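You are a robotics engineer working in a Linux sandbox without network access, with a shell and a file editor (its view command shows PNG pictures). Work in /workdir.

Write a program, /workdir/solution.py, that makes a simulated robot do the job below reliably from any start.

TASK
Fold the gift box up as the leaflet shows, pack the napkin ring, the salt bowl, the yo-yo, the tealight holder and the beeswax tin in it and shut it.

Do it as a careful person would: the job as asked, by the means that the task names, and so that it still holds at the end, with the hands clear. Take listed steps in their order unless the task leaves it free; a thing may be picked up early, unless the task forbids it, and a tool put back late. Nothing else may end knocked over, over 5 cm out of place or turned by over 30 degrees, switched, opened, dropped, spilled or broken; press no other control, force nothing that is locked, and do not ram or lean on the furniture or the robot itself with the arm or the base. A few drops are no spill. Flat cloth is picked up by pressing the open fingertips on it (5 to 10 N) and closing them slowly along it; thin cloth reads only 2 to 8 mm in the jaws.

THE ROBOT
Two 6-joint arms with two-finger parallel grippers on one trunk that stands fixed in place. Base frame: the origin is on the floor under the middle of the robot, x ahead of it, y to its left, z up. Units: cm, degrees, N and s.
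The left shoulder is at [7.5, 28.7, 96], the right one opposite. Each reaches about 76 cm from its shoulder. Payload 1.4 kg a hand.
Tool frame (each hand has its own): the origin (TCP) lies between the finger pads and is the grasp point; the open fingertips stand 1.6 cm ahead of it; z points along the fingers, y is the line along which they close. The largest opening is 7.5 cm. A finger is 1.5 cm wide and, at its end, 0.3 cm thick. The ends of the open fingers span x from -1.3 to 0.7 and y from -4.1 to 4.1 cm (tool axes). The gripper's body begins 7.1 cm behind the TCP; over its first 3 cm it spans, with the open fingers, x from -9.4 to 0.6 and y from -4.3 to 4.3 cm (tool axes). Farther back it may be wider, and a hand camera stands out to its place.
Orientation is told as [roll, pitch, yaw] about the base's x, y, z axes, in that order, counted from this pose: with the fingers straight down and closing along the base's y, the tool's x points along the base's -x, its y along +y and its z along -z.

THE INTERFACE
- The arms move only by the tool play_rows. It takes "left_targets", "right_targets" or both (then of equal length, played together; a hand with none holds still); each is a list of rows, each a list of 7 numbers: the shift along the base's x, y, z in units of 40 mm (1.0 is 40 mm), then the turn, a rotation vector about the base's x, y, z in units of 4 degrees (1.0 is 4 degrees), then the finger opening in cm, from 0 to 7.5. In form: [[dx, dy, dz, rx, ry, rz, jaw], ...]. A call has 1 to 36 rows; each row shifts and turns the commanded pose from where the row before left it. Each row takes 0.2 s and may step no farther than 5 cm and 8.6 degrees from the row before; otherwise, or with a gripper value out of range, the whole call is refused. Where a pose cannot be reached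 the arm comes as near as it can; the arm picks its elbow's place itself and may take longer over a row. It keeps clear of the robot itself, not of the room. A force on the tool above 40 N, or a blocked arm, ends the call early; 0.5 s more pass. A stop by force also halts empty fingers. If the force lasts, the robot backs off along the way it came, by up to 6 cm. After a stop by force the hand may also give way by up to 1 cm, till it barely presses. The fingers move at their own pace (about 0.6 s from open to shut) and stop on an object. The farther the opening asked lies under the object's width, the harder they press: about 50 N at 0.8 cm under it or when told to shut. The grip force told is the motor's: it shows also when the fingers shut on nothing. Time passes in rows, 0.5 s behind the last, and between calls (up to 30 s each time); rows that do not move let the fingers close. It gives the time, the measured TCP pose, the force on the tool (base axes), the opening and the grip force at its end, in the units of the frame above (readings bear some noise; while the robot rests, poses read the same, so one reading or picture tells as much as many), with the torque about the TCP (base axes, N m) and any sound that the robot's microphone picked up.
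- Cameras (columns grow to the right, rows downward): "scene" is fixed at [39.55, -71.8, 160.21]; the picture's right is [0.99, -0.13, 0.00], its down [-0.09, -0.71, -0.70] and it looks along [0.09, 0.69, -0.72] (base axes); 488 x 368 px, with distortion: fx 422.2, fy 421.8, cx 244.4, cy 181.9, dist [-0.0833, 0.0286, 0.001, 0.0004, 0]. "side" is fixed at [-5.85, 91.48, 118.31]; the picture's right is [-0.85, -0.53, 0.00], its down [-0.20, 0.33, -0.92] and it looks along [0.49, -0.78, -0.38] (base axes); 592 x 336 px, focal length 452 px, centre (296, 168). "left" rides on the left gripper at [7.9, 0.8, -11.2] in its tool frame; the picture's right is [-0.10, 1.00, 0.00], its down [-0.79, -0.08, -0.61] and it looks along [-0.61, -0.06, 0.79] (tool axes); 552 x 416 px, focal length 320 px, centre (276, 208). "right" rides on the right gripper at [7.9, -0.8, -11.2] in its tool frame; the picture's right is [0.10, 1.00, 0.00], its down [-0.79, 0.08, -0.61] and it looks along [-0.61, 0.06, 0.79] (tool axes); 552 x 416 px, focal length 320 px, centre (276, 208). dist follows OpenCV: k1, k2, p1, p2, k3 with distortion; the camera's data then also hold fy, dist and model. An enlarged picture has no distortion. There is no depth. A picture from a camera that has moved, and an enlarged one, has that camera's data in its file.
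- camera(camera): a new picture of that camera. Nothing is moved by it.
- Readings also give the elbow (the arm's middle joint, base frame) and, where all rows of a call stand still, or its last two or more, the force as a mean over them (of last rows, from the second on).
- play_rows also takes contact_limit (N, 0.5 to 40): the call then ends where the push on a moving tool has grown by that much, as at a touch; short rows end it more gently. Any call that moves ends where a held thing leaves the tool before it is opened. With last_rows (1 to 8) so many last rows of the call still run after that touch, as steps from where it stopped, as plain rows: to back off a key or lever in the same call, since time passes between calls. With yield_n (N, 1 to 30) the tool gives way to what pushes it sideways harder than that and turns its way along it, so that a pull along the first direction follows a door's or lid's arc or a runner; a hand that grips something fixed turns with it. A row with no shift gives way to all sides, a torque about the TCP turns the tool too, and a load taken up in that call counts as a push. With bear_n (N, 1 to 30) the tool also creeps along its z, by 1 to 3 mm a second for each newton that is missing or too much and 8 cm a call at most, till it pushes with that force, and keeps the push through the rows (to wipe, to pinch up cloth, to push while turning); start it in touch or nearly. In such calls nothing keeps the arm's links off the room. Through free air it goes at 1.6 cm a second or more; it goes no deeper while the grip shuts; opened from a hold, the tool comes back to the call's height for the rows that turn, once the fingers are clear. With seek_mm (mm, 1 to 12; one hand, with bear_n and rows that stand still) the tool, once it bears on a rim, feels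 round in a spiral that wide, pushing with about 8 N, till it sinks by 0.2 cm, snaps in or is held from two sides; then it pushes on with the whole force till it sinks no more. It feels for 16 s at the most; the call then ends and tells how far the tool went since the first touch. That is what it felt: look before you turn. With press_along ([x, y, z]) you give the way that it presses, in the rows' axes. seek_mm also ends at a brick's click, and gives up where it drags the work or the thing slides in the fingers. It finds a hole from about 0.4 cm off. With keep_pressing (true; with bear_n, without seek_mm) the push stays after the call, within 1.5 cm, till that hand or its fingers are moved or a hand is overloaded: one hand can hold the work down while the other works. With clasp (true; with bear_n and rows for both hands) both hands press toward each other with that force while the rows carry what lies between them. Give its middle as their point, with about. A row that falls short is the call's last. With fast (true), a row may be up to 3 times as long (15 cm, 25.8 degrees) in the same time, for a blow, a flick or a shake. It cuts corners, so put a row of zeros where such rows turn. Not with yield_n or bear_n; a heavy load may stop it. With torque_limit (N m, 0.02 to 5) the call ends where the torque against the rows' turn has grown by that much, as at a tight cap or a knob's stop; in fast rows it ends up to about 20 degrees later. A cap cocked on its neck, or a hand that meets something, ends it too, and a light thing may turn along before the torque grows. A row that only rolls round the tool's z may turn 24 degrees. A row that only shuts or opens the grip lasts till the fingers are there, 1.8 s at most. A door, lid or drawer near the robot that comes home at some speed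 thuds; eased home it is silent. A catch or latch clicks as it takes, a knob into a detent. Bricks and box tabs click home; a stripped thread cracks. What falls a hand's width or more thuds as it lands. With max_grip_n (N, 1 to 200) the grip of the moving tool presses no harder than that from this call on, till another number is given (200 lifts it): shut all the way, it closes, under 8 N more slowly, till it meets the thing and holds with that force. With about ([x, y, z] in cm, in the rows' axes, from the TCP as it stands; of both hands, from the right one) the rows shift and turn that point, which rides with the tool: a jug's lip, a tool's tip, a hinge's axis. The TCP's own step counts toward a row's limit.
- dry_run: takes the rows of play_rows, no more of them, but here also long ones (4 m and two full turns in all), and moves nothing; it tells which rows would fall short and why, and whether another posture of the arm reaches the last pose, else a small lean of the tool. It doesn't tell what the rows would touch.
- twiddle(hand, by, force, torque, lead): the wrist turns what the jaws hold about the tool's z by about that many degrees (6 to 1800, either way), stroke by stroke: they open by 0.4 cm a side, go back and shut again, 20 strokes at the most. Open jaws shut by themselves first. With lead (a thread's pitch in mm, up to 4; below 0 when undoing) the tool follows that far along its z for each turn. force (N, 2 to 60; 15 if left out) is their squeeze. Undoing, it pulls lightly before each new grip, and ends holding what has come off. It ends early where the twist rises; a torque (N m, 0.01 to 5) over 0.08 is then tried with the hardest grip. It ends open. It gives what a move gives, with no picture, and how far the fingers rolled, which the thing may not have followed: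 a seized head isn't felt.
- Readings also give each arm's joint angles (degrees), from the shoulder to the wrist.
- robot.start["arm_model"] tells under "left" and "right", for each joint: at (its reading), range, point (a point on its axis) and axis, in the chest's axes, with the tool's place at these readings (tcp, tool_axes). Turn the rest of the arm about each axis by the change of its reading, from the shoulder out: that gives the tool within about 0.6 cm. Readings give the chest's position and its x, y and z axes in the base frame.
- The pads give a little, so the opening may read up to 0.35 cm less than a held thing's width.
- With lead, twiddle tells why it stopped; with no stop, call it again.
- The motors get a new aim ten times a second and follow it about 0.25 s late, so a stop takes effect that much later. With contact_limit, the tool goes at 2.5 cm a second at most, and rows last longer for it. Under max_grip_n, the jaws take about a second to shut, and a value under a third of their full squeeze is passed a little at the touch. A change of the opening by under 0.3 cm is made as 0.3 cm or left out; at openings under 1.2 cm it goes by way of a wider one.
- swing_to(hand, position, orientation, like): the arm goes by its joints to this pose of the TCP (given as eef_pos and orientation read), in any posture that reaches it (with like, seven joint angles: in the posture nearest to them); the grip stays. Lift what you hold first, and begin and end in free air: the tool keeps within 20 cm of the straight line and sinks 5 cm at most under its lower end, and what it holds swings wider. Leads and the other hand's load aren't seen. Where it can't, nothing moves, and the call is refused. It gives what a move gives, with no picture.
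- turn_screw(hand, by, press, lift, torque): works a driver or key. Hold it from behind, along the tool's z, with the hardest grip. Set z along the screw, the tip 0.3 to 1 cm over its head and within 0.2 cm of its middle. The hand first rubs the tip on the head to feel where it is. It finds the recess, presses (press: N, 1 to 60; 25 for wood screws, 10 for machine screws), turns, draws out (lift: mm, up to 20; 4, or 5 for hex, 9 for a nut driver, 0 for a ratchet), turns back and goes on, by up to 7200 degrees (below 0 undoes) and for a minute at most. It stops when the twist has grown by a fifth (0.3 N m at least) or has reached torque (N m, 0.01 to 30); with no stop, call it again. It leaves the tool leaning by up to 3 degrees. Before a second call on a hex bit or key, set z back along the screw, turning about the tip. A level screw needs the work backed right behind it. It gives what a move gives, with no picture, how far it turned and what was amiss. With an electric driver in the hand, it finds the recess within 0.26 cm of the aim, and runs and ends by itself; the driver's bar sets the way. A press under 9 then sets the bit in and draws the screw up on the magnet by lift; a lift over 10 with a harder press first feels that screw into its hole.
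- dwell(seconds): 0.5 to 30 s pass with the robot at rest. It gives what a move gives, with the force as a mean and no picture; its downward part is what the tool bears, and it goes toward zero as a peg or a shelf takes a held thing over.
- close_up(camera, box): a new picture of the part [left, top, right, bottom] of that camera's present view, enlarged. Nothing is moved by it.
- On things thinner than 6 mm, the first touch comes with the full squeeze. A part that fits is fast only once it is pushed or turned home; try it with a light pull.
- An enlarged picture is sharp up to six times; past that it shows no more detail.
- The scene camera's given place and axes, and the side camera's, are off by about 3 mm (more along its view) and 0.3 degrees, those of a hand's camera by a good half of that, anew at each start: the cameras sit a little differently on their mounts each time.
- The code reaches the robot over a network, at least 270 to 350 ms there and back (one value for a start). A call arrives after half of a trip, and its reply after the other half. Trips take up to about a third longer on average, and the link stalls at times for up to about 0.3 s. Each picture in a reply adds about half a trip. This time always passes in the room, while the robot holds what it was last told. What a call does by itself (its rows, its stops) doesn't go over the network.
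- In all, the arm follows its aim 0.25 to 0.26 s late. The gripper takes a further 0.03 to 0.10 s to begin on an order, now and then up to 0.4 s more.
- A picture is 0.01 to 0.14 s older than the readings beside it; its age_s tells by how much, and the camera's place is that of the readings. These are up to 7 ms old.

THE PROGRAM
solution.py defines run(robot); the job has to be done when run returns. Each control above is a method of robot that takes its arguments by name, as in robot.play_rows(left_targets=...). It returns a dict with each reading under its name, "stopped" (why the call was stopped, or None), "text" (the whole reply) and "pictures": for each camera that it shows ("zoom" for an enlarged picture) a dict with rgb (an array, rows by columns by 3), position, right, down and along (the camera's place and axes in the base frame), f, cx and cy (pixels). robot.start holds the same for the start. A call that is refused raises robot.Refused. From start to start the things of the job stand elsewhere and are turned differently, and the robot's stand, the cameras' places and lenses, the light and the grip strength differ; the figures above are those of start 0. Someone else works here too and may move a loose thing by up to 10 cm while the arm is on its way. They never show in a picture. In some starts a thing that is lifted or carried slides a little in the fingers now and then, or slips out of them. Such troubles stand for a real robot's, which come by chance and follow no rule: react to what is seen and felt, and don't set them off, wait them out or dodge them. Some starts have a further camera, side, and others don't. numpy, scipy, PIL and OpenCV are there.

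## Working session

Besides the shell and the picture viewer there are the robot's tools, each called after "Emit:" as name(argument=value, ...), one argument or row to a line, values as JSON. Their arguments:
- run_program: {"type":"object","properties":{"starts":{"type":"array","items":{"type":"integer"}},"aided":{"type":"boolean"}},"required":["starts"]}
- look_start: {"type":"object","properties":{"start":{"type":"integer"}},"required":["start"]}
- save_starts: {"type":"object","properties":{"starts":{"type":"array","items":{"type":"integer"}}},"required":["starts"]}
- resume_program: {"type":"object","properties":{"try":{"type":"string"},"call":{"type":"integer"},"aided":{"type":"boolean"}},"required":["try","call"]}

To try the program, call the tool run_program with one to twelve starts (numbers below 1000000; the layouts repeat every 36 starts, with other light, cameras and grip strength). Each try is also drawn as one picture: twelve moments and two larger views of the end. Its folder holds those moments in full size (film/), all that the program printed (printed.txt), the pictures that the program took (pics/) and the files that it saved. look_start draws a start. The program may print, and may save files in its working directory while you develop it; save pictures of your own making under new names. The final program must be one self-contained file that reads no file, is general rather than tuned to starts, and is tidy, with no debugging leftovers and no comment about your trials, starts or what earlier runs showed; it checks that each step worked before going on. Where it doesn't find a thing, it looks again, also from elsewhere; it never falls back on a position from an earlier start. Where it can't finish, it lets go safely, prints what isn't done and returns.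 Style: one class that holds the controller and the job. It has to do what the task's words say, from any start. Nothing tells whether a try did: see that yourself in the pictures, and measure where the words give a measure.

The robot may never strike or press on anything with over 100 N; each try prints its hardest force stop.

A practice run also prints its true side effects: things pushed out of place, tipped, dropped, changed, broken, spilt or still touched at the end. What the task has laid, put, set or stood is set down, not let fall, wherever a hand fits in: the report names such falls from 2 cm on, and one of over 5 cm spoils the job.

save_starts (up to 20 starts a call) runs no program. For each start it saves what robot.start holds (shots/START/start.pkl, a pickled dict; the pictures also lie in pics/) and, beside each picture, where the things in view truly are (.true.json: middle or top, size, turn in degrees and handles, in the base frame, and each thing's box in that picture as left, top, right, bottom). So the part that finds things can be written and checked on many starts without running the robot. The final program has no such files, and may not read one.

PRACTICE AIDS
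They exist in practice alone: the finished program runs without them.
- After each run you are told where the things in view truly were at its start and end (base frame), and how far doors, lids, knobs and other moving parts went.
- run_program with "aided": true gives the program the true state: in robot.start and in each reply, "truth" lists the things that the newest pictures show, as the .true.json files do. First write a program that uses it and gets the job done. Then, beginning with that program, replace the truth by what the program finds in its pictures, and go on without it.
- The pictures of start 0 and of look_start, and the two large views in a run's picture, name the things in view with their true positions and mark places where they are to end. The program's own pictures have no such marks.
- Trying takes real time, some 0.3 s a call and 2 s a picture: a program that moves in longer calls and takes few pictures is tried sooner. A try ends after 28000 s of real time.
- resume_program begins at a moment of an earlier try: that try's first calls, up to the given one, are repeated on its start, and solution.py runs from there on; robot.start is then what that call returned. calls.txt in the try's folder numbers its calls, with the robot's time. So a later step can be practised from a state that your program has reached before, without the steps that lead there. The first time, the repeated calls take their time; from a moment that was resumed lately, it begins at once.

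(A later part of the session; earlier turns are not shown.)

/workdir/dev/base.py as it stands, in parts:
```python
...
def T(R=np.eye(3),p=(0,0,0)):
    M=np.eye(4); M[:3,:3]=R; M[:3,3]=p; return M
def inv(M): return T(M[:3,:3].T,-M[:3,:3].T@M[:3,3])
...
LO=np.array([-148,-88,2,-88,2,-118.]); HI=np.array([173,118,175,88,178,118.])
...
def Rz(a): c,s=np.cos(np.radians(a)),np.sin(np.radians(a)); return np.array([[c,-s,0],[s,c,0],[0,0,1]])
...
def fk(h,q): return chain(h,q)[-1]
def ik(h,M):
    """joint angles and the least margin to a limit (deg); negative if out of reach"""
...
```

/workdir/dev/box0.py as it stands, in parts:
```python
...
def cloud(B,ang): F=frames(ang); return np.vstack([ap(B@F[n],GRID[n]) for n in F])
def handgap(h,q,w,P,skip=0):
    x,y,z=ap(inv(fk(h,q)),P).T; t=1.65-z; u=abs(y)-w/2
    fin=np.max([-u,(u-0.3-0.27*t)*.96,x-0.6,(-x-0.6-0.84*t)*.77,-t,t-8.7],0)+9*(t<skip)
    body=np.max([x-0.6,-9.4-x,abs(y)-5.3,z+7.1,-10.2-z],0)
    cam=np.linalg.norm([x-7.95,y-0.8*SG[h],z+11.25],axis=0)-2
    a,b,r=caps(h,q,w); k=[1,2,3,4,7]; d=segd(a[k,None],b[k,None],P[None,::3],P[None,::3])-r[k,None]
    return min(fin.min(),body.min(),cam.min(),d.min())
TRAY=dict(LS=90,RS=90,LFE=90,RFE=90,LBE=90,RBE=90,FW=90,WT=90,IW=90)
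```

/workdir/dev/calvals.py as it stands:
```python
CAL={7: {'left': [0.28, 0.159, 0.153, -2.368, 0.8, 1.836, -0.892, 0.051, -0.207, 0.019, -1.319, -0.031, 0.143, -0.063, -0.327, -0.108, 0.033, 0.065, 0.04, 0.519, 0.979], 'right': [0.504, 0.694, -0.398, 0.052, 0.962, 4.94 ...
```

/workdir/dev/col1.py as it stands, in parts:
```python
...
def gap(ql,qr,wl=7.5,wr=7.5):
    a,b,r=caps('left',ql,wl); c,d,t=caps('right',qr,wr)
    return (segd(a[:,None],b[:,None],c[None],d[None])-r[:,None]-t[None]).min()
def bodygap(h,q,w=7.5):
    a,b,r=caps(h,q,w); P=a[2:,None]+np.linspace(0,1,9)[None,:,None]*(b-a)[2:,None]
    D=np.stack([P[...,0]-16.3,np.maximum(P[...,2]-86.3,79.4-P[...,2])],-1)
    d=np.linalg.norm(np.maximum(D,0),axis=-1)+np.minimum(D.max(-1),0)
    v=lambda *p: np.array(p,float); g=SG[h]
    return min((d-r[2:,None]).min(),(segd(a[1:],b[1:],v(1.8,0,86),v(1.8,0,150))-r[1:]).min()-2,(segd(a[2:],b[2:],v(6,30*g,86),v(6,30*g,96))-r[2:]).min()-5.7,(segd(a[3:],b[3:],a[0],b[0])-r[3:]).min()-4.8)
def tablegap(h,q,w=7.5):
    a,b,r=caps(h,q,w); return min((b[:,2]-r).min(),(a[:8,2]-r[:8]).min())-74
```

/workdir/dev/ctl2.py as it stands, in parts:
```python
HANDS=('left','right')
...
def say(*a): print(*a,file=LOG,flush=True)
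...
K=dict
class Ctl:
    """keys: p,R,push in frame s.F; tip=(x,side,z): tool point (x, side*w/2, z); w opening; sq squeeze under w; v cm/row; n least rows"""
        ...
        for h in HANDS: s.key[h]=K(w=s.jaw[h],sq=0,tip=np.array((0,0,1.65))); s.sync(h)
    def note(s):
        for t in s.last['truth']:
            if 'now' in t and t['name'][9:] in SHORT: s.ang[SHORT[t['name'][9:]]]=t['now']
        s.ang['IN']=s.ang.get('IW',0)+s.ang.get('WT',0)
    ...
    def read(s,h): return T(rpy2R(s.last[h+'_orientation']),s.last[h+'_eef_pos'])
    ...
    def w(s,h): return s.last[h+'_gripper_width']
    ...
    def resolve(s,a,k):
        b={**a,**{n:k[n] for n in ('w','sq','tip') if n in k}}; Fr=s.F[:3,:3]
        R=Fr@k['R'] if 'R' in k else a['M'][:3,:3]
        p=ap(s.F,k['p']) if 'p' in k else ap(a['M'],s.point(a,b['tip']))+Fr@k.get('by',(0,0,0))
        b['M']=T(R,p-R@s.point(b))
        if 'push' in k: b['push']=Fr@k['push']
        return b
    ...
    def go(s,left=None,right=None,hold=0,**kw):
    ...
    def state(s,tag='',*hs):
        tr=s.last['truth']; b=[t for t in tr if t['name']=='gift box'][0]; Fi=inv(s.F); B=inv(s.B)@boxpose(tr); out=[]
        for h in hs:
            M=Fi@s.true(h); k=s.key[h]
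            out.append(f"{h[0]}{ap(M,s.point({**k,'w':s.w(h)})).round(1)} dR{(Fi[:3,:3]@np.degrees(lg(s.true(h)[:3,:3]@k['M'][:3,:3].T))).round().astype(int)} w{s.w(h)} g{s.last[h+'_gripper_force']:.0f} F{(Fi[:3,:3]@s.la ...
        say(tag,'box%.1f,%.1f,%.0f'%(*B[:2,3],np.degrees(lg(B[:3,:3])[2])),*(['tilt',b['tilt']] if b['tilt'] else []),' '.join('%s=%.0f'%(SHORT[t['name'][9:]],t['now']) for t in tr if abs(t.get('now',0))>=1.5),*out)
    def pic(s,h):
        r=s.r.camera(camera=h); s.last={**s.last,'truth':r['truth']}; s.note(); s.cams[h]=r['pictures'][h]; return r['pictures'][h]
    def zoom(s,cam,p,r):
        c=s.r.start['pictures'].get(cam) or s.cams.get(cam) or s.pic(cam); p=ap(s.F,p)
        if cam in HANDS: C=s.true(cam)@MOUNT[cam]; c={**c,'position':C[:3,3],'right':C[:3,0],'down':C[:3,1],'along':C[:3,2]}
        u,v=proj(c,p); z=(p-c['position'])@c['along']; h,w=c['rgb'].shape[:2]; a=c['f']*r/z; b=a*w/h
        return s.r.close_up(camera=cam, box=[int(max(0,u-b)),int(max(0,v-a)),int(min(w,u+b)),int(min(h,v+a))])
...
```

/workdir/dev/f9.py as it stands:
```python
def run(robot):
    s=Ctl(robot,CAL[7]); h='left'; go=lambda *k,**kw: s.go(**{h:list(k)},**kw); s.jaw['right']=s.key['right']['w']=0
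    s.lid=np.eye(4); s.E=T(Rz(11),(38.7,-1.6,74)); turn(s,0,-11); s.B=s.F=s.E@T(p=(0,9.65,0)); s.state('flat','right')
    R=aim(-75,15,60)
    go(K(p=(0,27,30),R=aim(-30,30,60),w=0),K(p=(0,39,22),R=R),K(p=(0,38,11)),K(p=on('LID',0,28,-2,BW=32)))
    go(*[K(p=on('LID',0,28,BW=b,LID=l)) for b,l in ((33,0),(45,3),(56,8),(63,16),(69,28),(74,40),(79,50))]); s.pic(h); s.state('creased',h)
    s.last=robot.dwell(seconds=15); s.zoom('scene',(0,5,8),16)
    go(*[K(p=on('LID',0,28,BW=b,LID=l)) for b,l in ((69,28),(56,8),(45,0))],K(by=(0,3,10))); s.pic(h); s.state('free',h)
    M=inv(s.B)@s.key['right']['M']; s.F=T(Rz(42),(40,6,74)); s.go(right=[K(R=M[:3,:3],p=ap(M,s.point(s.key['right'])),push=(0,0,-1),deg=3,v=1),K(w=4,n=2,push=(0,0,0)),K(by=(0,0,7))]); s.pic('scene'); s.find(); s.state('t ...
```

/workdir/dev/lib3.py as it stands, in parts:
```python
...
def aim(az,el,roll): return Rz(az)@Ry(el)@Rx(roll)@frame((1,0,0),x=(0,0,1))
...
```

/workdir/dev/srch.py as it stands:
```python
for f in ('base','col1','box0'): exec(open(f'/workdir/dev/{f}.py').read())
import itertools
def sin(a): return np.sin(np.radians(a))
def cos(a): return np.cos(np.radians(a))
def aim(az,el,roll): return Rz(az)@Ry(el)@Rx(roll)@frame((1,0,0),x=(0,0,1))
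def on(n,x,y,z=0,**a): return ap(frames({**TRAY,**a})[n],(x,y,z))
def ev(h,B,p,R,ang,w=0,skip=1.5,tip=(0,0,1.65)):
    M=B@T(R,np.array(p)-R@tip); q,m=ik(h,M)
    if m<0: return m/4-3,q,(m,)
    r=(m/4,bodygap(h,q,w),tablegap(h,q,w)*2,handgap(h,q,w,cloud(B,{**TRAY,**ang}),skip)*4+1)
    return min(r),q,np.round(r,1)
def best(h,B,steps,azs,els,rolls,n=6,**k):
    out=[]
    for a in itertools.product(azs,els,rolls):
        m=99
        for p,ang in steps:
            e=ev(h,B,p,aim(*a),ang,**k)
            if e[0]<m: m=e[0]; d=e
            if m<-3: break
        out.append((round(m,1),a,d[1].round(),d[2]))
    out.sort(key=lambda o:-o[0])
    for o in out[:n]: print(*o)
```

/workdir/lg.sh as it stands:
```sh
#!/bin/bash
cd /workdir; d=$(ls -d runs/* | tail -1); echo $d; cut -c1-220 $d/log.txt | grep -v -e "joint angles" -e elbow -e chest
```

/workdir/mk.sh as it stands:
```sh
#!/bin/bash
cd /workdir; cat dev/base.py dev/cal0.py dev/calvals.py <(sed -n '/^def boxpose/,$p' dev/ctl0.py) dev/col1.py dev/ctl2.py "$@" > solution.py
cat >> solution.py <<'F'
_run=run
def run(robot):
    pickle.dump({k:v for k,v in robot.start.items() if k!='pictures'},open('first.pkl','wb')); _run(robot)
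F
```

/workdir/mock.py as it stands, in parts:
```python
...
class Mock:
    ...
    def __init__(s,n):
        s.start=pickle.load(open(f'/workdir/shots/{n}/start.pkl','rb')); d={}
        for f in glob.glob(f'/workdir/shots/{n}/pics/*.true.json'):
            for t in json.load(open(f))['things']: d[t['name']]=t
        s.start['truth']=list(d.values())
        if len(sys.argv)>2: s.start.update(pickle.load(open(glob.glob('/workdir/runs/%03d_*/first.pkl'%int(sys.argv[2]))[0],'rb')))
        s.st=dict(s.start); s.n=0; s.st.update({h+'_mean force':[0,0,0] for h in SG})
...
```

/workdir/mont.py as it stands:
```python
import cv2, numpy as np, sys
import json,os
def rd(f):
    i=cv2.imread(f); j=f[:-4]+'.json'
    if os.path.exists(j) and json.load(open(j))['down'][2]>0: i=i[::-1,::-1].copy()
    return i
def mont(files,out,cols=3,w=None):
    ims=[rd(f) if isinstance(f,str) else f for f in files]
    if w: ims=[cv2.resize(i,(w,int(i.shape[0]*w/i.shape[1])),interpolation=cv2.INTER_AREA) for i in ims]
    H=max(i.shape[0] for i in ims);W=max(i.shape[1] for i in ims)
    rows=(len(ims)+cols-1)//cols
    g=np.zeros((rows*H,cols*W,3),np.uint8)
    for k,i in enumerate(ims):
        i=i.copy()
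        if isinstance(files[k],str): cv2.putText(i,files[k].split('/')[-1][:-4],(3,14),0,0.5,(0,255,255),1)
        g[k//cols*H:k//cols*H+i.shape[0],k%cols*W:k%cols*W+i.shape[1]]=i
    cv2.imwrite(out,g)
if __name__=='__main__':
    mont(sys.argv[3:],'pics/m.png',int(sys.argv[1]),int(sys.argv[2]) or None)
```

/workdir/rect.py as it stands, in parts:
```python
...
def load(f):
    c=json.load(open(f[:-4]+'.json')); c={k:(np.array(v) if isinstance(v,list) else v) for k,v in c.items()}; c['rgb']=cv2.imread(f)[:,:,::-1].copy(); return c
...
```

```bash
cd /workdir && cat >> dev/lib3.py <<'E'
def travel(s,h,ang,B=None,**k):
    b=s.resolve(s.key[h],k); q0=ik(h,s.key[h]['M'])[0]; q1,m=ik(h,b['M']); w=max(b['w'],s.key[h]['w']); o=HANDS[h=='left']; qo=ik(o,s.key[o]['M'])[0]; P=cloud(s.B if B is None else B,{**TRAY,**ang})
    if m<0: say('LIMIT travel',h,q1); raise RuntimeError('limit')
    def free(q): return np.array((bodygap(h,q,w)-2,tablegap(h,q,w)-4,handgap(h,q,w,P)-2,(gap(q,qo,w,s.w(o)) if h=='left' else gap(qo,q,s.w(o),w))-3))
    need=np.minimum(np.minimum(free(q0),free(q1))-0.05,0); rng=np.random.default_rng(0)
    line=lambda a,b,d=4: np.linspace(a,b,int(abs(b-a).max()/d)+2)
    ok=lambda a,b: all((free(q)>=need).all() for q in line(a,b)[::-1])
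    for i in range(600):
        v=np.clip((q0+q1)/2+rng.normal(size=6)*min(i/4,30),LO+(5,5,22,8,10,5),HI-8)
        if ok(q0,v) and ok(q1,v): break
    else: raise RuntimeError('no way %s'%need)
    if need.min()<-1.5: say('  travel need',need,i)
    Fi=inv(s.F); Ms=[Fi@fk(h,q) for q in [*line(q0,v,5)[1:],*line(v,q1,5)[1:]]]
    s.go(**{h:[K(R=M[:3,:3],p=M[:3,3],tip=(0,0,0),v=3.5,deg=8) for M in Ms]+[K(tip=b['tip'],w=b['w'],sq=b['sq'])]})
E
sed -i "s/go(K(p=(0,27,30),R=aim(-30,30,60),w=0).*/travel(s,h,dict(BW=33,LW=63,RW=63,FL=63),p=on('LID',0,28,-3,BW=32),R=R,w=0)/" dev/f9.py
./mk.sh dev/lib2.py dev/box0.py dev/lib3.py dev/f9.py; time python3 mock.py 7 0
```

```text
free box1.7,0.3,-10 WT=88 IW=91 FW=89 RFE=90 LFE=90 RS=89 LS=91 RBE=90 LBE=92 l[ 0.3 26.  22.5] dR[ 2 -3  0] w0.0 g0 F[-1  1  0]
LIMIT right 2 [34.41 78.87 13.76 84.89 84.26 -2.23] -13.394972055839787
creased box1.7,0.3,-10 WT=88 IW=91 FW=89 RFE=90 LFE=90 RS=89 LS=91 RBE
   TIGHT joint/body/table/arms [-2.6  4.1  7.3 10.1] [-43.  30. 108.  
    pickle.dump({k:v for k,v in robot.start.items() if k!='pictures'},open('first.pkl','wb')); _run(robot)
                                                                                               ~~~~^^^^^^^
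  File "/workdir/solution.py", line 319, in run
    M=inv(s.B)@s.key['right']['M']; s.F=T(Rz(42),(40,6,74)); s.go(right=[K(R=M[:3,:3],p=ap(M,s.point(s.key['right'])),push=(0,0,-1),deg=3,v=1),K(w=4,n=2,push=(0,0,0)),K(by=(0,0,7))]); s.pic('scene'); s.find(); s.state('turned')
                                                             ~~~~^^^^^^^^^^^^^^^^^^^^^^^^^^^^^^^^^^^^^^^^^^^^^^^^^^^^^^^^^^^^^^^^^^^^^^^^^^^^^^^^^^^^^^^^^^^^^^^^^^^^^^^^^^^^^^^^^^^^^
  File "/workdir/solution.py", line 164, in go
    if m<-8: say('LIMIT',h,j,q,m); raise RuntimeError('limit')
                                   ^^^^^^^^^^^^^^^^^^^^^^^^^^^
RuntimeError: limit

real	0m2.155s
user	0m2.244s
sys	0m0.063s
```

```bash
cd /workdir && sed -i "s/T(Rz(42),(40,6,74))/T(Rz(42),(39,3,74))/; s/K(by=(0,3,10))/K(by=(0,2,4))/" dev/f9.py
./mk.sh dev/lib2.py dev/box0.py dev/lib3.py dev/f9.py; python3 mock.py 7 0
```

```text
mock ok 10 calls
```

Emit:
resume_program(
  try="056_start7",
  call=184,
  aided=true,
)

```text
start 7: the program ran to its end; ended at 616 s after 12 calls; force stops 0; side effects: none; picture: runs/057_start7/film.png
truly, at the start (base frame, cm): gift box middle [42.7, 7.7, 74.1], turned 23.0 degrees; napkin ring middle [27.1, -15.5, 75.2], turned 51.0 degrees; gift box inside top [42.7, 7.9, 74.3], turned 23.0 degrees; salt bowl middle [35.4, -21.7, 75.2], turned -157.0 degrees; yo-yo middle [56.1, -23.1, 75.2], turned 11.0 degrees; tealight holder middle [25.9, -23.5, 75.2], turned -94.0 degrees; beeswax tin middle [42.2, -41.3, 75.0], turned 75.0 degrees; gift box left side middle [32.1, 3.1, 74.1], turned to 0.0 degrees (shut 90.0, open 0.0); gift box left front ear middle [37.0, -8.1, 74.1], turned to -0.0 degrees (shut 90.0, open 0.0); gift box left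 back ear middle [27.3, 14.2, 74.1], turned to 0.0 degrees (shut 90.0, open 0.0); gift box front wall middle [47.6, -3.4, 74.1], turned to -0.0 degrees (shut 90.0, open 0.0); gift box back wall middle [37.9, 18.8, 74.1], turned to -0.0 degrees (shut 90.0, open 0.0); gift box wall top middle [48.7, -6.0, 74.1], turned to -0.0 degrees (shut 90.0, open 0.0); gift box inner wall middle [49.8, -8.5, 74.1], turned to 0.0 degrees (shut 90.0, open 0.0); gift box left lid wing middle [23.5, 25.6, 74.1], turned to 0.0 degrees (shut 90.0, open 0.0); gift box right side middle [53.4, 12.3, 74.1], turned to 0.0 degrees (shut 90.0, open 0.0)
truly, at the end (base frame, cm): gift box middle [37.2, 2.4, 74.1], turned 40.0 degrees; napkin ring middle [27.1, -15.5, 75.2], turned 51.0 degrees; gift box inside top [37.0, 2.6, 74.3], turned 40.0 degrees; salt bowl middle [35.4, -21.7, 75.2], turned -157.0 degrees; yo-yo middle [56.1, -23.1, 75.2], turned 11.0 degrees; tealight holder middle [25.9, -23.5, 75.2], turned -94.0 degrees; beeswax tin middle [42.2, -41.3, 75.0], turned 75.0 degrees; gift box wall top middle [43.1, -4.8, 79.1], turned to 89.2 degrees (shut 90.0, open 0.0); gift box front wall middle [43.3, -5.0, 76.6], turned to 89.4 degrees (shut 90.0, open 0.0); gift box right lid wing middle [32.9, 22.4, 85.7], turned to 65.2 degrees (shut 90.0, open 0.0); gift box right side middle [44.2, 8.3, 76.6], turned to 89.3 degrees (shut 90.0, open 0.0); gift box left side middle [30.1, -3.4, 76.6], turned to 90.5 degrees (shut 90.0, open 0.0); gift box lid flap middle [21.8, 21.0, 93.4], turned to 61.4 degrees (shut 90.0, open 0.0); gift box lid middle [24.9, 17.2, 84.3], turned to 13.4 degrees (shut 90.0, open 0.0); gift box right back ear middle [36.1, 13.7, 76.6], turned to 90.1 degrees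 (shut 90.0, open 0.0); gift box left back ear middle [26.3, 5.5, 76.6], turned to 90.9 degrees (shut 90.0, open 0.0)
truly, parts that move: gift box left side turns from 90 (shut) to 0 (open) degrees: 0 at the start, 0 to 90.5 on the way, 90.5 at the end; gift box left front ear turns from 90 (shut) to 0 (open) degrees: -0 at the start, -0 to -0 on the way, -0 at the end; gift box left back ear turns from 90 (shut) to 0 (open) degrees: 0 at the start, 0 to 90.9 on the way, 90.9 at the end; gift box front wall turns from 90 (shut) to 0 (open) degrees: -0 at the start, -0 to 90.4 on the way, 89.4 at the end; gift box back wall turns from 90 (shut) to 0 (open) degrees: -0 at the start, -0 to -0 on the way, -0 at the end; gift box wall top turns from 90 (shut) to 0 (open) degrees: -0 at the start, -0 to 90.5 on the way, 89.2 at the end; gift box inner wall turns from 90 (shut) to 0 (open) degrees: 0 at the start, 0 to 91.3 on the way, 90 at the end; gift box left lid wing turns from 90 (shut) to 0 (open) degrees: 0 at the start, -1.6 to 107.2 on the way, 63 at the end
```

```bash
cd /workdir && ./lg.sh; d=$(ls -d runs/* | tail -1); tail -1 $d/calls.txt; python3 mont.py 3 500 $d/pics/*zoom.png $(ls $d/pics/*scene.png | tail -1)
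```

```text
runs/057_start7
flat box-0.2,-0.1,1 IW=90 FW=90 WT=90 LS=90 RS=89 FL=63 LBE=91 RBE=89 r[-0.4 -9.3  0.6] dR[-1  0  0] w0.86 g39 F[-3  0 15]
  travel need [ 0.   -3.07 -0.73  0.  ] 98
   > the right forearm leant on something, up to 5 N
creased box-0.2,-0.3,1 IW=90 FW=90 WT=90 LID=33 FL=62 RW=65 LW=63 LS=90 RS=89 l[ 0.2  2.6 15.8] dR[-1  0  0] w0.0 g4 F[-2  6  3]
free box-0.2,-0.3,0 IW=90 FW=90 WT=90 FL=61 LID=15 LS=90 RS=89 RW=65 LW=63 l[ 0.1 24.9 17. ] dR[0 0 0] w0.0 g5 F[ 0  0 -1]
turned box0.0,0.0,0 WT=89 FW=89 IW=90 RW=65 RS=89 LS=90 FL=61 LID=13 RBE=90
196 615.5 s camera
```

View /workdir/pics/m.png

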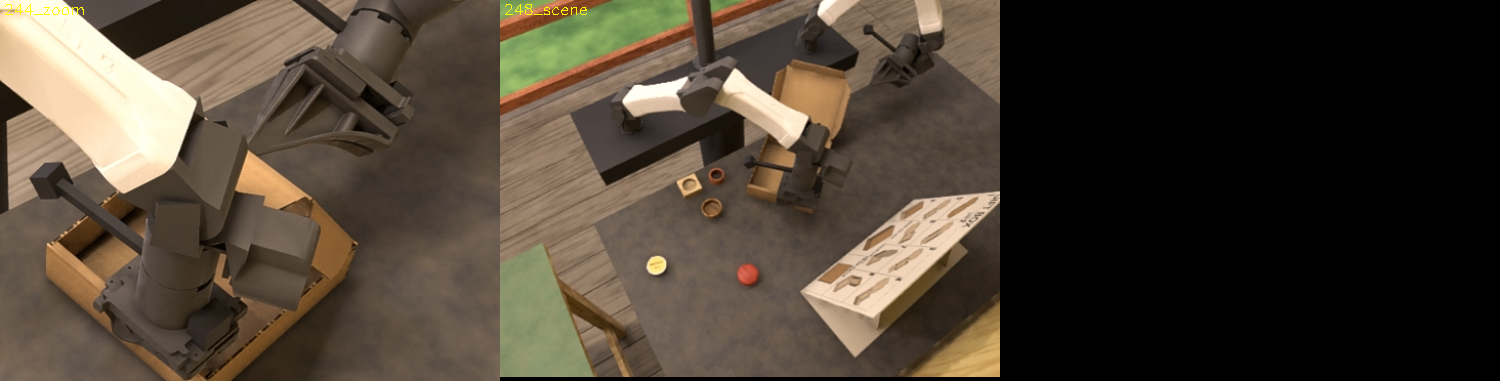

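```bash
cd /workdir
cat > dev/b6.py <<'E'
exec(open('dev/srch.py').read())
path=((37,13,63),(37,13,100),(65,25,100),(80,50,100),(88,70,100))
for yaw,c in ((40,(37.2,2.4)),(60,(40,2)),(90,(45,0)),(20,(38,4))):
    B=T(Rz(yaw),(*c,74)); print(yaw)
    for h,n,x,azs in (('left','RW',11.4,range(-220,-89,15)),('right','LW',-11.4,range(-45,91,15))):
        st=[dict(BW=b,LID=l,LW=w,RW=w,FL=63) for b,l,w in path]
        print(h); best(h,B,[(on(n,x,26.5,**a),a) for a in st],azs,(0,15,30,45),range(0,360,30),n=3)
E
python3 dev/b6.py
```

```text
40
left
2.7 (-145, 30, 330) [  9.  57.  87.  47.  31. 107.] [ 2.7 16.9  5.6  3.4]
2.5 (-145, 30, 0) [-20.  42. 104.  78.  45.  36.] [ 2.5 11.5 19.   4.6]
2.2 (-160, 45, 330) [ 1. 37. 90. 79. 52. 82.] [ 2.2 16.6 29.2  3.5]
right
1.7 (45, 30, 120) [ 77.   7. 149. -35.  83. -64.] [ 6.6  1.7 29.2 30.4]
1.7 (45, 30, 150) [ 74.   5. 145. -30.  81. -35.] [ 7.5  1.7 24.9 30.4]
1.6 (30, 30, 270) [ 68.  10. 152. -42.  89.  89.] [ 5.8  1.6 28.8  8.4]
60
left
4.8 (-160, 30, 30) [-15.  32. 120.  65.  38.  17.] [ 5.9  7.1 19.1  4.8]
4.2 (-160, 30, 90) [ 8. 62. 67. 53. 30. -3.] [ 7.  16.2 15.4  4.2]
4.1 (-160, 30, 0) [ 5. 60. 83. 46. 30. 81.] [ 7.1 16.8  5.5  4.1]
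right
2.5 (45, 30, 330) [ 41.  14. 151. -22.  39. 104.] [ 3.4  2.5 19.1 24.2]
2.3 (30, 30, 300) [ 45.   8. 159. -38.  52.  94.] [ 3.9  2.3 22.5  7.3]
2.2 (15, 30, 120) [ 77.  -9. 163. -35.  92. -59.] [ 2.9  2.2 29.2  3.6]
90
left
5.5 (-190, 30, 0) [ 5. 62. 78. 49. 30. 80.] [ 7.1 16.6  5.5  6.3]
5.5 (-190, 30, 30) [  7.  19. 138.  29.  30.  53.] [ 7.   7.9 19.1  5.5]
5.0 (-190, 30, 90) [ 8. 65. 61. 57. 30. -4.] [ 7.  16.  15.4  5. ]
right
5.5 (15, 30, 0) [ 5. 68. 66. 63. 31. 71.] [ 6.4 16.1  5.5  6.2]
5.2 (0, 30, 330) [  6.  10. 150.  10.  31.  71.] [ 6.2  6.4 19.1  5.2]
5.1 (15, 30, 330) [ 6. 72. 56. 68. 31. 42.] [ 5.1 12.1  5.6  5.2]
20
left
0.7 (-115, 30, 60) [-3. 45. 82. 66. 31. 15.] [ 5.5 11.8 28.   0.7]
0.5 (-130, 45, 0) [ 9. 53. 69. 68. 46. 75.] [ 5.1 16.1 22.2  0.5]
0.3 (-130, 45, 30) [-13.  52.  70.  87.  54.  18.] [ 0.3  8.9 25.   2. ]
right
1.9 (45, 30, 150) [ 45.  17. 158. -53.  73. -40.] [ 4.3  5.8 11.5  1.9]
1.6 (60, 30, 120) [ 46.   6. 153. -34.  61. -79.] [ 5.5  5.8 27.7  1.6]
1.5 (45, 30, 120) [ 49.  21. 161. -61.  76. -68.] [ 3.6  1.5 17.   3.1]
```

```bash
cd /workdir && cat > dev/f10.py <<'E'
def run(robot):
    s=Ctl(robot,CAL[7]); s.B=s.F=T(Rz(40),(37.15,2.45,74)); W={'left':('RW',11.4,aim(-145,30,0)),'right':('LW',-11.4,aim(45,30,135))}
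    A=lambda b,l,w: dict(BW=b,LID=l,LW=w,RW=w,FL=63)
    for h in ('right','left'): n,x,R=W[h]; s.go(**{h:K(w=0,by=(0,0,2))}); travel(s,h,A(36,13,63),p=on(n,x,26.5,-2.5,**A(36,13,63)),R=R,tip=(0,0,1.65))
    for a in ((36,13,63),(36,13,103),(52,20,103),(65,27,103),(80,50,103),(86,62,103),(88,72,103),(88,80,100)):
        s.go(**{h:K(p=on(n,x,26.5,-0.3,**A(*a)),v=1,push=(-np.sign(x)*(a[2]-63)/10,0,0)) for h,(n,x,R) in W.items()}); s.pic('scene'); s.state(a,'left','right')
        if a[1] in (13,62): s.zoom('scene',(0,5,8),18)
    s.go(**{h:[K(by=(np.sign(x)*3,0,1),push=(0,0,0))] for h,(n,x,R) in W.items()}); s.pic('left'); s.pic('right'); s.state('free')
    s.last=robot.dwell(seconds=10); s.pic('scene'); s.state('later'); s.zoom('scene',(0,0,5),15)
E
./mk.sh dev/lib2.py dev/box0.py dev/lib3.py dev/f10.py; python3 - <<'E'
import json,glob
for f in sorted(glob.glob('/workdir/runs/057_start7/pics/*.json'))[-2:]: print(f, str(json.load(open(f)))[:600])
E
python3 mock.py 7 57
```

```text
/workdir/runs/057_start7/pics/246_left.json {'position': [21.79, 39.33, 97.81], 'right': [-0.4835, 0.0132, -0.8753], 'down': [0.3441, 0.9223, -0.1762], 'along': [0.805, -0.3863, -0.4504], 'f': 319.6, 'cx': 276.0, 'cy': 208.0, 'age_s': 0.086}
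/workdir/runs/057_start7/pics/248_scene.json {'position': [82.45, -38.8, 170.44], 'right': [0.5308, 0.8475, 0.0], 'down': [0.729, -0.4566, -0.5101], 'along': [-0.4323, 0.2707, -0.8601], 'f': 385.5, 'cx': 244.4, 'cy': 181.9, 'fy': 385.1, 'dist': [-0.0833, 0.0286, 0.001, 0.0004, 0], 'model': 'radial', 'age_s': 0.072}
mock ok 30 calls
```

Emit:
resume_program(
  try="057_start7",
  call=196,
  aided=true,
)

```text
start 7: the program crashed; ended at 618 s after 1 calls; force stops 0; side effects: none; picture: runs/058_start7/film.png
truly, at the start (base frame, cm): gift box middle [42.7, 7.7, 74.1], turned 23.0 degrees; napkin ring middle [27.1, -15.5, 75.2], turned 51.0 degrees; gift box inside top [42.7, 7.9, 74.3], turned 23.0 degrees; salt bowl middle [35.4, -21.7, 75.2], turned -157.0 degrees; yo-yo middle [56.1, -23.1, 75.2], turned 11.0 degrees; tealight holder middle [25.9, -23.5, 75.2], turned -94.0 degrees; beeswax tin middle [42.2, -41.3, 75.0], turned 75.0 degrees; gift box left side middle [32.1, 3.1, 74.1], turned to 0.0 degrees (shut 90.0, open 0.0); gift box left front ear middle [37.0, -8.1, 74.1], turned to -0.0 degrees (shut 90.0, open 0.0); gift box left back ear middle [27.3, 14.2, 74.1], turned to 0.0 degrees (shut 90.0, open 0.0); gift box front wall middle [47.6, -3.4, 74.1], turned to -0.0 degrees (shut 90.0, open 0.0); gift box back wall middle [37.9, 18.8, 74.1], turned to -0.0 degrees (shut 90.0, open 0.0); gift box wall top middle [48.7, -6.0, 74.1], turned to -0.0 degrees (shut 90.0, open 0.0); gift box inner wall middle [49.8, -8.5, 74.1], turned to 0.0 degrees (shut 90.0, open 0.0); gift box left lid wing middle [23.5, 25.6, 74.1], turned to 0.0 degrees (shut 90.0, open 0.0); gift box right side middle [53.4, 12.3, 74.1], turned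 to 0.0 degrees (shut 90.0, open 0.0)
truly, at the end (base frame, cm): gift box middle [37.3, 2.3, 74.1], turned 40.0 degrees; napkin ring middle [27.1, -15.5, 75.2], turned 51.0 degrees; gift box inside top [37.2, 2.4, 74.3], turned 40.0 degrees; salt bowl middle [35.4, -21.7, 75.2], turned -157.0 degrees; yo-yo middle [56.1, -23.1, 75.2], turned 11.0 degrees; tealight holder middle [25.9, -23.5, 75.2], turned -94.0 degrees; beeswax tin middle [42.2, -41.3, 75.0], turned 75.0 degrees; gift box wall top middle [43.3, -4.9, 79.1], turned to 89.2 degrees (shut 90.0, open 0.0); gift box front wall middle [43.5, -5.2, 76.6], turned to 89.4 degrees (shut 90.0, open 0.0); gift box right lid wing middle [33.0, 22.3, 85.7], turned to 65.2 degrees (shut 90.0, open 0.0); gift box right side middle [44.3, 8.1, 76.6], turned to 89.3 degrees (shut 90.0, open 0.0); gift box left side middle [30.3, -3.6, 76.6], turned to 90.5 degrees (shut 90.0, open 0.0); gift box lid flap middle [21.8, 20.9, 93.3], turned to 61.4 degrees (shut 90.0, open 0.0); gift box lid middle [25.0, 17.1, 84.3], turned to 13.4 degrees (shut 90.0, open 0.0); gift box right back ear middle [36.3, 13.5, 76.6], turned to 90.0 degrees (shut 90.0, open 0.0); gift box left back ear middle [26.4, 5.3, 76.6], turned to 90.9 degrees (shut 90.0, open 0.0)
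truly, parts that move: gift box left side turns from 90 (shut) to 0 (open) degrees: 0 at the start, 0 to 90.5 on the way, 90.5 at the end; gift box left front ear turns from 90 (shut) to 0 (open) degrees: -0 at the start, -0 to -0 on the way, -0 at the end; gift box left back ear turns from 90 (shut) to 0 (open) degrees: 0 at the start, 0 to 90.9 on the way, 90.9 at the end; gift box front wall turns from 90 (shut) to 0 (open) degrees: -0 at the start, -0 to 90.4 on the way, 89.4 at the end; gift box back wall turns from 90 (shut) to 0 (open) degrees: -0 at the start, -0 to 90.5 on the way, 90.5 at the end; gift box wall top turns from 90 (shut) to 0 (open) degrees: -0 at the start, -0 to 90.5 on the way, 89.2 at the end; gift box inner wall turns from 90 (shut) to 0 (open) degrees: 0 at the start, 0 to 0 on the way, 0 at the end; gift box left lid wing turns from 90 (shut) to 0 (open) degrees: 0 at the start, 0 to 63 on the way, 63 at the end
Traceback (most recent call last):
  File "solution.py", line 322, in run
    pickle.dump({k:v for k,v in robot.start.items() if k!='pictures'},open('first.pkl','wb')); _run(robot)
                                                                                               ~~~~^^^^^^^
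  File "solution.py", line 314, in run
    for h in ('right','left'): n,x,R=W[h]; s.go(**{h:K(w=0,by=(0,0,2))}); travel(s,h,A(36,13,63),p=on(n,x,26.5,-2.5,**A(36,13,63)),R=R,tip=(0,0,1.65))
                                                                          ~~~~~~^^^^^^^^^^^^^^^^^^^^^^^^^^^^^^^^^^^^^^^^^^^^^^^^^^^^^^^^^^^^^^^^^^^^^^
  File "solution.py", line 307, in travel
    else: raise RuntimeError('no way %s'%need)
          ^^^^^^^^^^^^^^^^^^^^^^^^^^^^^^^^^^^^
RuntimeError: no way [-1.39  0.   -0.2   0.  ]
```

```bash
cd /workdir && ./lg.sh | sed -E 's/ (IW|FW|WT|LS|RS|LBE|RBE|LFE|RFE)=(89|90|91)//g'; d=$(ls -d runs/* | tail -1); tail -1 $d/calls.txt; python3 mont.py 4 400 $d/pics/*zoom.png
```

```text
runs/058_start7
197 617.4 s play_rows[ WARN:0@0.007] global loadsave.cpp:275 findDecoder imread_('runs/058_start7/pics/*zoom.png'): can't open/read file: check file path/integrity
Traceback (most recent call last):
  File "/workdir/mont.py", line 19, in <module>
    mont(sys.argv[3:],'pics/m.png',int(sys.argv[1]),int(sys.argv[2]) or None)
    ~~~~^^^^^^^^^^^^^^^^^^^^^^^^^^^^^^^^^^^^^^^^^^^^^^^^^^^^^^^^^^^^^^^^^^^^^
  File "/workdir/mont.py", line 9, in mont
    if w: ims=[cv2.resize(i,(w,int(i.shape[0]*w/i.shape[1])),interpolation=cv2.INTER_AREA) for i in ims]
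                                   ^^^^^^^
AttributeError: 'NoneType' object has no attribute 'shape'
```

View /workdir/pics/m.png

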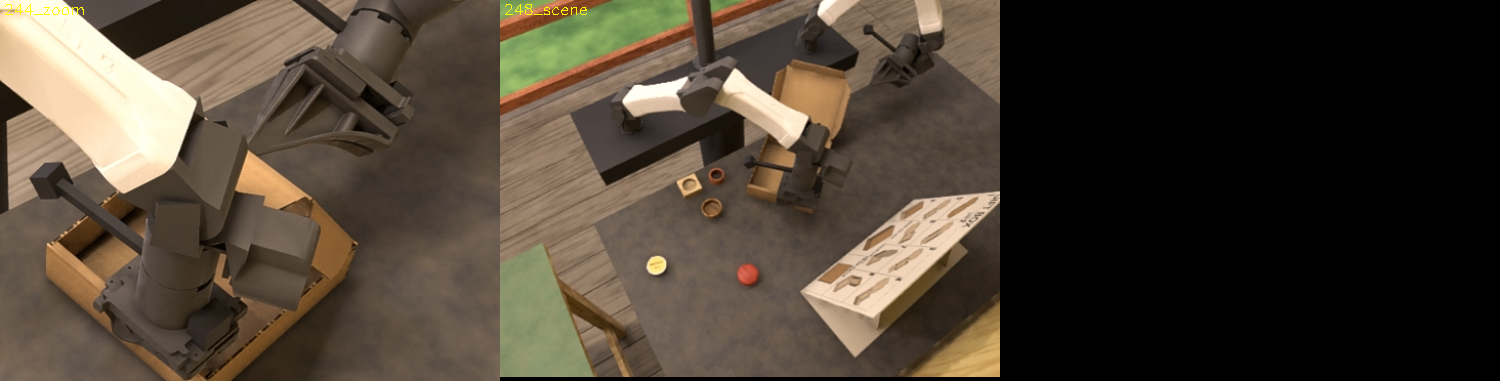

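```bash
cd /workdir && python3 - <<'E'
s=open('dev/lib3.py').read()
a=s.index("    for i in range(600):"); b=s.index("    s.go(**{h:[K(R=M[:3,:3],p=M[:3,3]")
s=s[:a]+'''    trees=[[[q0]],[[q1]]]
    for i in range(3000):
        v=np.clip((q0+q1)/2+rng.normal(size=6)*min(i,45),LO+(5,5,22,8,10,5),HI-8); A,Bt=trees[i%2],trees[1-i%2]
        near=lambda t,v: min(t,key=lambda p:np.linalg.norm(p[-1]-v)); a=near(A,v); d=v-a[-1]; v=a[-1]+d*min(1,20/(abs(d).max()+1e-6))
        if not ok(a[-1],v): continue
        A.append(a+[v]); c=near(Bt,v)
        if ok(c[-1],v): path=(a+[v]+c[::-1])[::1-2*(i%2)]; break
    else: raise RuntimeError('no way %s'%need)
    if need.min()<-1.5: say('  travel need',need,i)
    Q=[]
    while len(path)>1:
        j=next(j for j in range(len(path)-1,0,-1) if j==1 or ok(path[0],path[j])); Q+=list(line(path[0],path[j],5)[1:]); path=path[j:]
    Fi=inv(s.F); Ms=[Fi@fk(h,q) for q in Q]
'''+s[b:]
s=s.replace("free(q1))-0.05,0)","free(q1))-0.3,0)")
open('dev/lib3.py','w').write(s)
s=open('dev/ctl2.py').read()
s=s.replace("    def note(s):\n","    def note(s):\n        pickle.dump({k:v for k,v in s.last.items() if k!='pictures'},open('last.pkl','wb'))\n")
open('dev/ctl2.py','w').write(s)
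s=open('mock.py').read()
s=s.replace("'/workdir/runs/%03d_*/first.pkl'%int(sys.argv[2])","'/workdir/runs/%03d_*/%s.pkl'%(abs(int(sys.argv[2])),'last' if int(sys.argv[2])<0 else 'first')")
open('mock.py','w').write(s)
E
./mk.sh dev/lib2.py dev/box0.py dev/lib3.py dev/f10.py; time python3 mock.py 7 58
```

```text
mock ok 29 calls
real	0m1.302s
user	0m1.375s
sys	0m0.078s
```

Emit:
resume_program(
  try="057_start7",
  call=196,
  aided=true,
)

```text
start 7: the program ran to its end; ended at 662 s after 29 calls; force stops 0; side effects: gift box lid is still touched; picture: runs/059_start7/film.png
truly, at the start (base frame, cm): gift box middle [42.7, 7.7, 74.1], turned 23.0 degrees; napkin ring middle [27.1, -15.5, 75.2], turned 51.0 degrees; gift box inside top [42.7, 7.9, 74.3], turned 23.0 degrees; salt bowl middle [35.4, -21.7, 75.2], turned -157.0 degrees; yo-yo middle [56.1, -23.1, 75.2], turned 11.0 degrees; tealight holder middle [25.9, -23.5, 75.2], turned -94.0 degrees; beeswax tin middle [42.2, -41.3, 75.0], turned 75.0 degrees; gift box left side middle [32.1, 3.1, 74.1], turned to 0.0 degrees (shut 90.0, open 0.0); gift box left front ear middle [37.0, -8.1, 74.1], turned to -0.0 degrees (shut 90.0, open 0.0); gift box left back ear middle [27.3, 14.2, 74.1], turned to 0.0 degrees (shut 90.0, open 0.0); gift box front wall middle [47.6, -3.4, 74.1], turned to -0.0 degrees (shut 90.0, open 0.0); gift box back wall middle [37.9, 18.8, 74.1], turned to -0.0 degrees (shut 90.0, open 0.0); gift box wall top middle [48.7, -6.0, 74.1], turned to -0.0 degrees (shut 90.0, open 0.0); gift box inner wall middle [49.8, -8.5, 74.1], turned to 0.0 degrees (shut 90.0, open 0.0); gift box left lid wing middle [23.5, 25.6, 74.1], turned to 0.0 degrees (shut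 90.0, open 0.0); gift box right side middle [53.4, 12.3, 74.1], turned to 0.0 degrees (shut 90.0, open 0.0)
truly, at the end (base frame, cm): gift box middle [45.3, -8.9, 74.1], turned 15.0 degrees; napkin ring middle [27.1, -15.5, 75.2], turned 51.0 degrees; gift box inside top [45.2, -8.7, 74.3], turned 15.0 degrees; salt bowl middle [35.4, -21.7, 75.2], turned -157.0 degrees; yo-yo middle [56.1, -23.1, 75.2], turned 11.0 degrees; tealight holder middle [25.9, -23.5, 75.2], turned -94.0 degrees; beeswax tin middle [42.2, -41.3, 75.0], turned 75.0 degrees; gift box right lid wing middle [50.2, 9.1, 86.9], turned to 65.2 degrees (shut 90.0, open 0.0); gift box left side middle [36.5, -11.3, 76.6], turned to 90.5 degrees (shut 90.0, open 0.0); gift box right back ear middle [49.0, 1.8, 76.6], turned to 89.8 degrees (shut 90.0, open 0.0); gift box lid middle [40.7, 7.9, 85.8], turned to 15.8 degrees (shut 90.0, open 0.0); gift box back wall middle [42.3, 2.1, 75.9], turned to 46.2 degrees (shut 90.0, open 0.0); gift box left back ear middle [36.7, -1.6, 76.6], turned to 90.9 degrees (shut 90.0, open 0.0); gift box left lid wing middle [31.8, 4.0, 86.9], turned to 63.0 degrees (shut 90.0, open 0.0); gift box lid flap middle [39.8, 10.9, 95.5], turned to 61.4 degrees (shut 90.0, open 0.0); gift box right side middle [54.1, -6.4, 76.6], turned to 89.3 degrees (shut 90.0, open 0.0)
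truly, parts that move: gift box left side turns from 90 (shut) to 0 (open) degrees: 0 at the start, 0 to 90.5 on the way, 90.5 at the end; gift box left front ear turns from 90 (shut) to 0 (open) degrees: -0 at the start, -0 to -0 on the way, -0 at the end; gift box left back ear turns from 90 (shut) to 0 (open) degrees: 0 at the start, 0 to 90.9 on the way, 90.9 at the end; gift box front wall turns from 90 (shut) to 0 (open) degrees: -0 at the start, -0 to 89.4 on the way, 89.4 at the end; gift box back wall turns from 90 (shut) to 0 (open) degrees: -0 at the start, -0 to 69.7 on the way, 46.2 at the end; gift box wall top turns from 90 (shut) to 0 (open) degrees: -0 at the start, -0 to 89.2 on the way, 89.2 at the end; gift box inner wall turns from 90 (shut) to 0 (open) degrees: 0 at the start, 0 to 90 on the way, 90 at the end; gift box left lid wing turns from 90 (shut) to 0 (open) degrees: 0 at the start, 0 to 64.4 on the way, 63 at the end
```

```bash
cd /workdir && cat > lg.sh <<'E'
#!/bin/bash
cd /workdir; d=$(ls -d runs/* | tail -1); echo $d; sed -E 's/ (IW|FW|WT|LS|RS|LBE|RBE|LFE|RFE)=(89|90|91)//g' $d/log.txt | cut -c1-220 | grep -v -e "joint angles" -e elbow -e chest; tail -1 $d/calls.txt
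E
./lg.sh; d=$(ls -d runs/* | tail -1); python3 mont.py 4 400 $d/pics/*zoom.png
```

```text
runs/059_start7
  travel need [-1.64  0.   -0.45  0.  ] 55
(36, 13, 63) box-0.0,-0.3,-1 LW=63 RW=65 LID=13 FL=61 BW=37 l[10.3 19.8 13.6] dR[ 0  0 -1] w0.0 g4 F[2 0 0] r[-10.4  19.3  13.7] dR[ 0 -1  0] w0.0 g10 F[0 0 0]
(36, 13, 103) box0.5,-0.6,-9 LW=64 LID=14 FL=61 RW=65 BW=47 l[ 7.4 20.  14.2] dR[ 2  2 -2] w0.0 g5 F[ 3 -1 -1] r[-6.8 18.6 15.7] dR[ 1 -5 -2] w0.0 g10 F[-2  0  0]
(52, 20, 103) box1.8,-2.8,-10 LW=63 LID=16 FL=61 RW=65 BW=54 l[ 7.4 14.2 16.4] dR[ 2  1 -2] w0.0 g5 F[-1  2 -1] r[-6.8 12.9 18.4] dR[ 1 -5 -2] w0.0 g10 F[1 1 0]
(65, 27, 103) box1.6,-4.7,-13 LID=18 LW=63 RW=65 FL=61 BW=62 l[ 7.5  9.  16.6] dR[ 2  1 -2] w0.0 g5 F[0 1 0] r[-6.7  7.8 18.6] dR[ 0 -6 -2] w0.0 g9 F[ 0  1 -1]
(80, 50, 103) box0.6,-9.9,-20 LID=20 LW=63 RW=65 FL=61 BW=67 l[ 7.3  1.  12.6] dR[ 2  1 -2] w0.0 g4 F[-2  1  0] r[-6.8 -0.3 14.2] dR[-1 -6 -1] w0.0 g10 F[1 0 0]
(86, 62, 103) box-0.8,-13.4,-23 LID=18 LW=63 RW=65 BW=58 FL=61 l[ 7.2 -1.4  9.1] dR[ 2  1 -1] w0.0 g4 F[-2  1  0] r[-6.8 -2.6 10.8] dR[-1 -6 -1] w0.0 g10 F[-1  1  0]
(88, 72, 103) box-1.0,-13.8,-24 LID=17 BW=54 RW=65 LW=63 FL=61 l[ 7.1 -2.   6.5] dR[ 2  1 -2] w0.0 g4 F[-1  0  0] r[-6.6 -3.4  8.5] dR[-1 -6 -1] w0.0 g10 F[0 0 0]
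(88, 80, 100) box-1.1,-13.9,-25 BW=51 LID=16 RW=65 LW=63 FL=61 l[ 7.5 -2.2  4.9] dR[ 1  1 -2] w0.0 g4 F[-1  1  1] r[-6.8 -3.3  6.6] dR[-1 -6  0] w0.0 g10 F[ 0 -1  2]
free box-1.1,-13.9,-25 RW=65 LID=16 BW=46 LW=63 FL=61
later box-1.1,-13.9,-25 RW=65 LID=16 BW=46 LW=63 FL=61
225 662.2 s close_up
```

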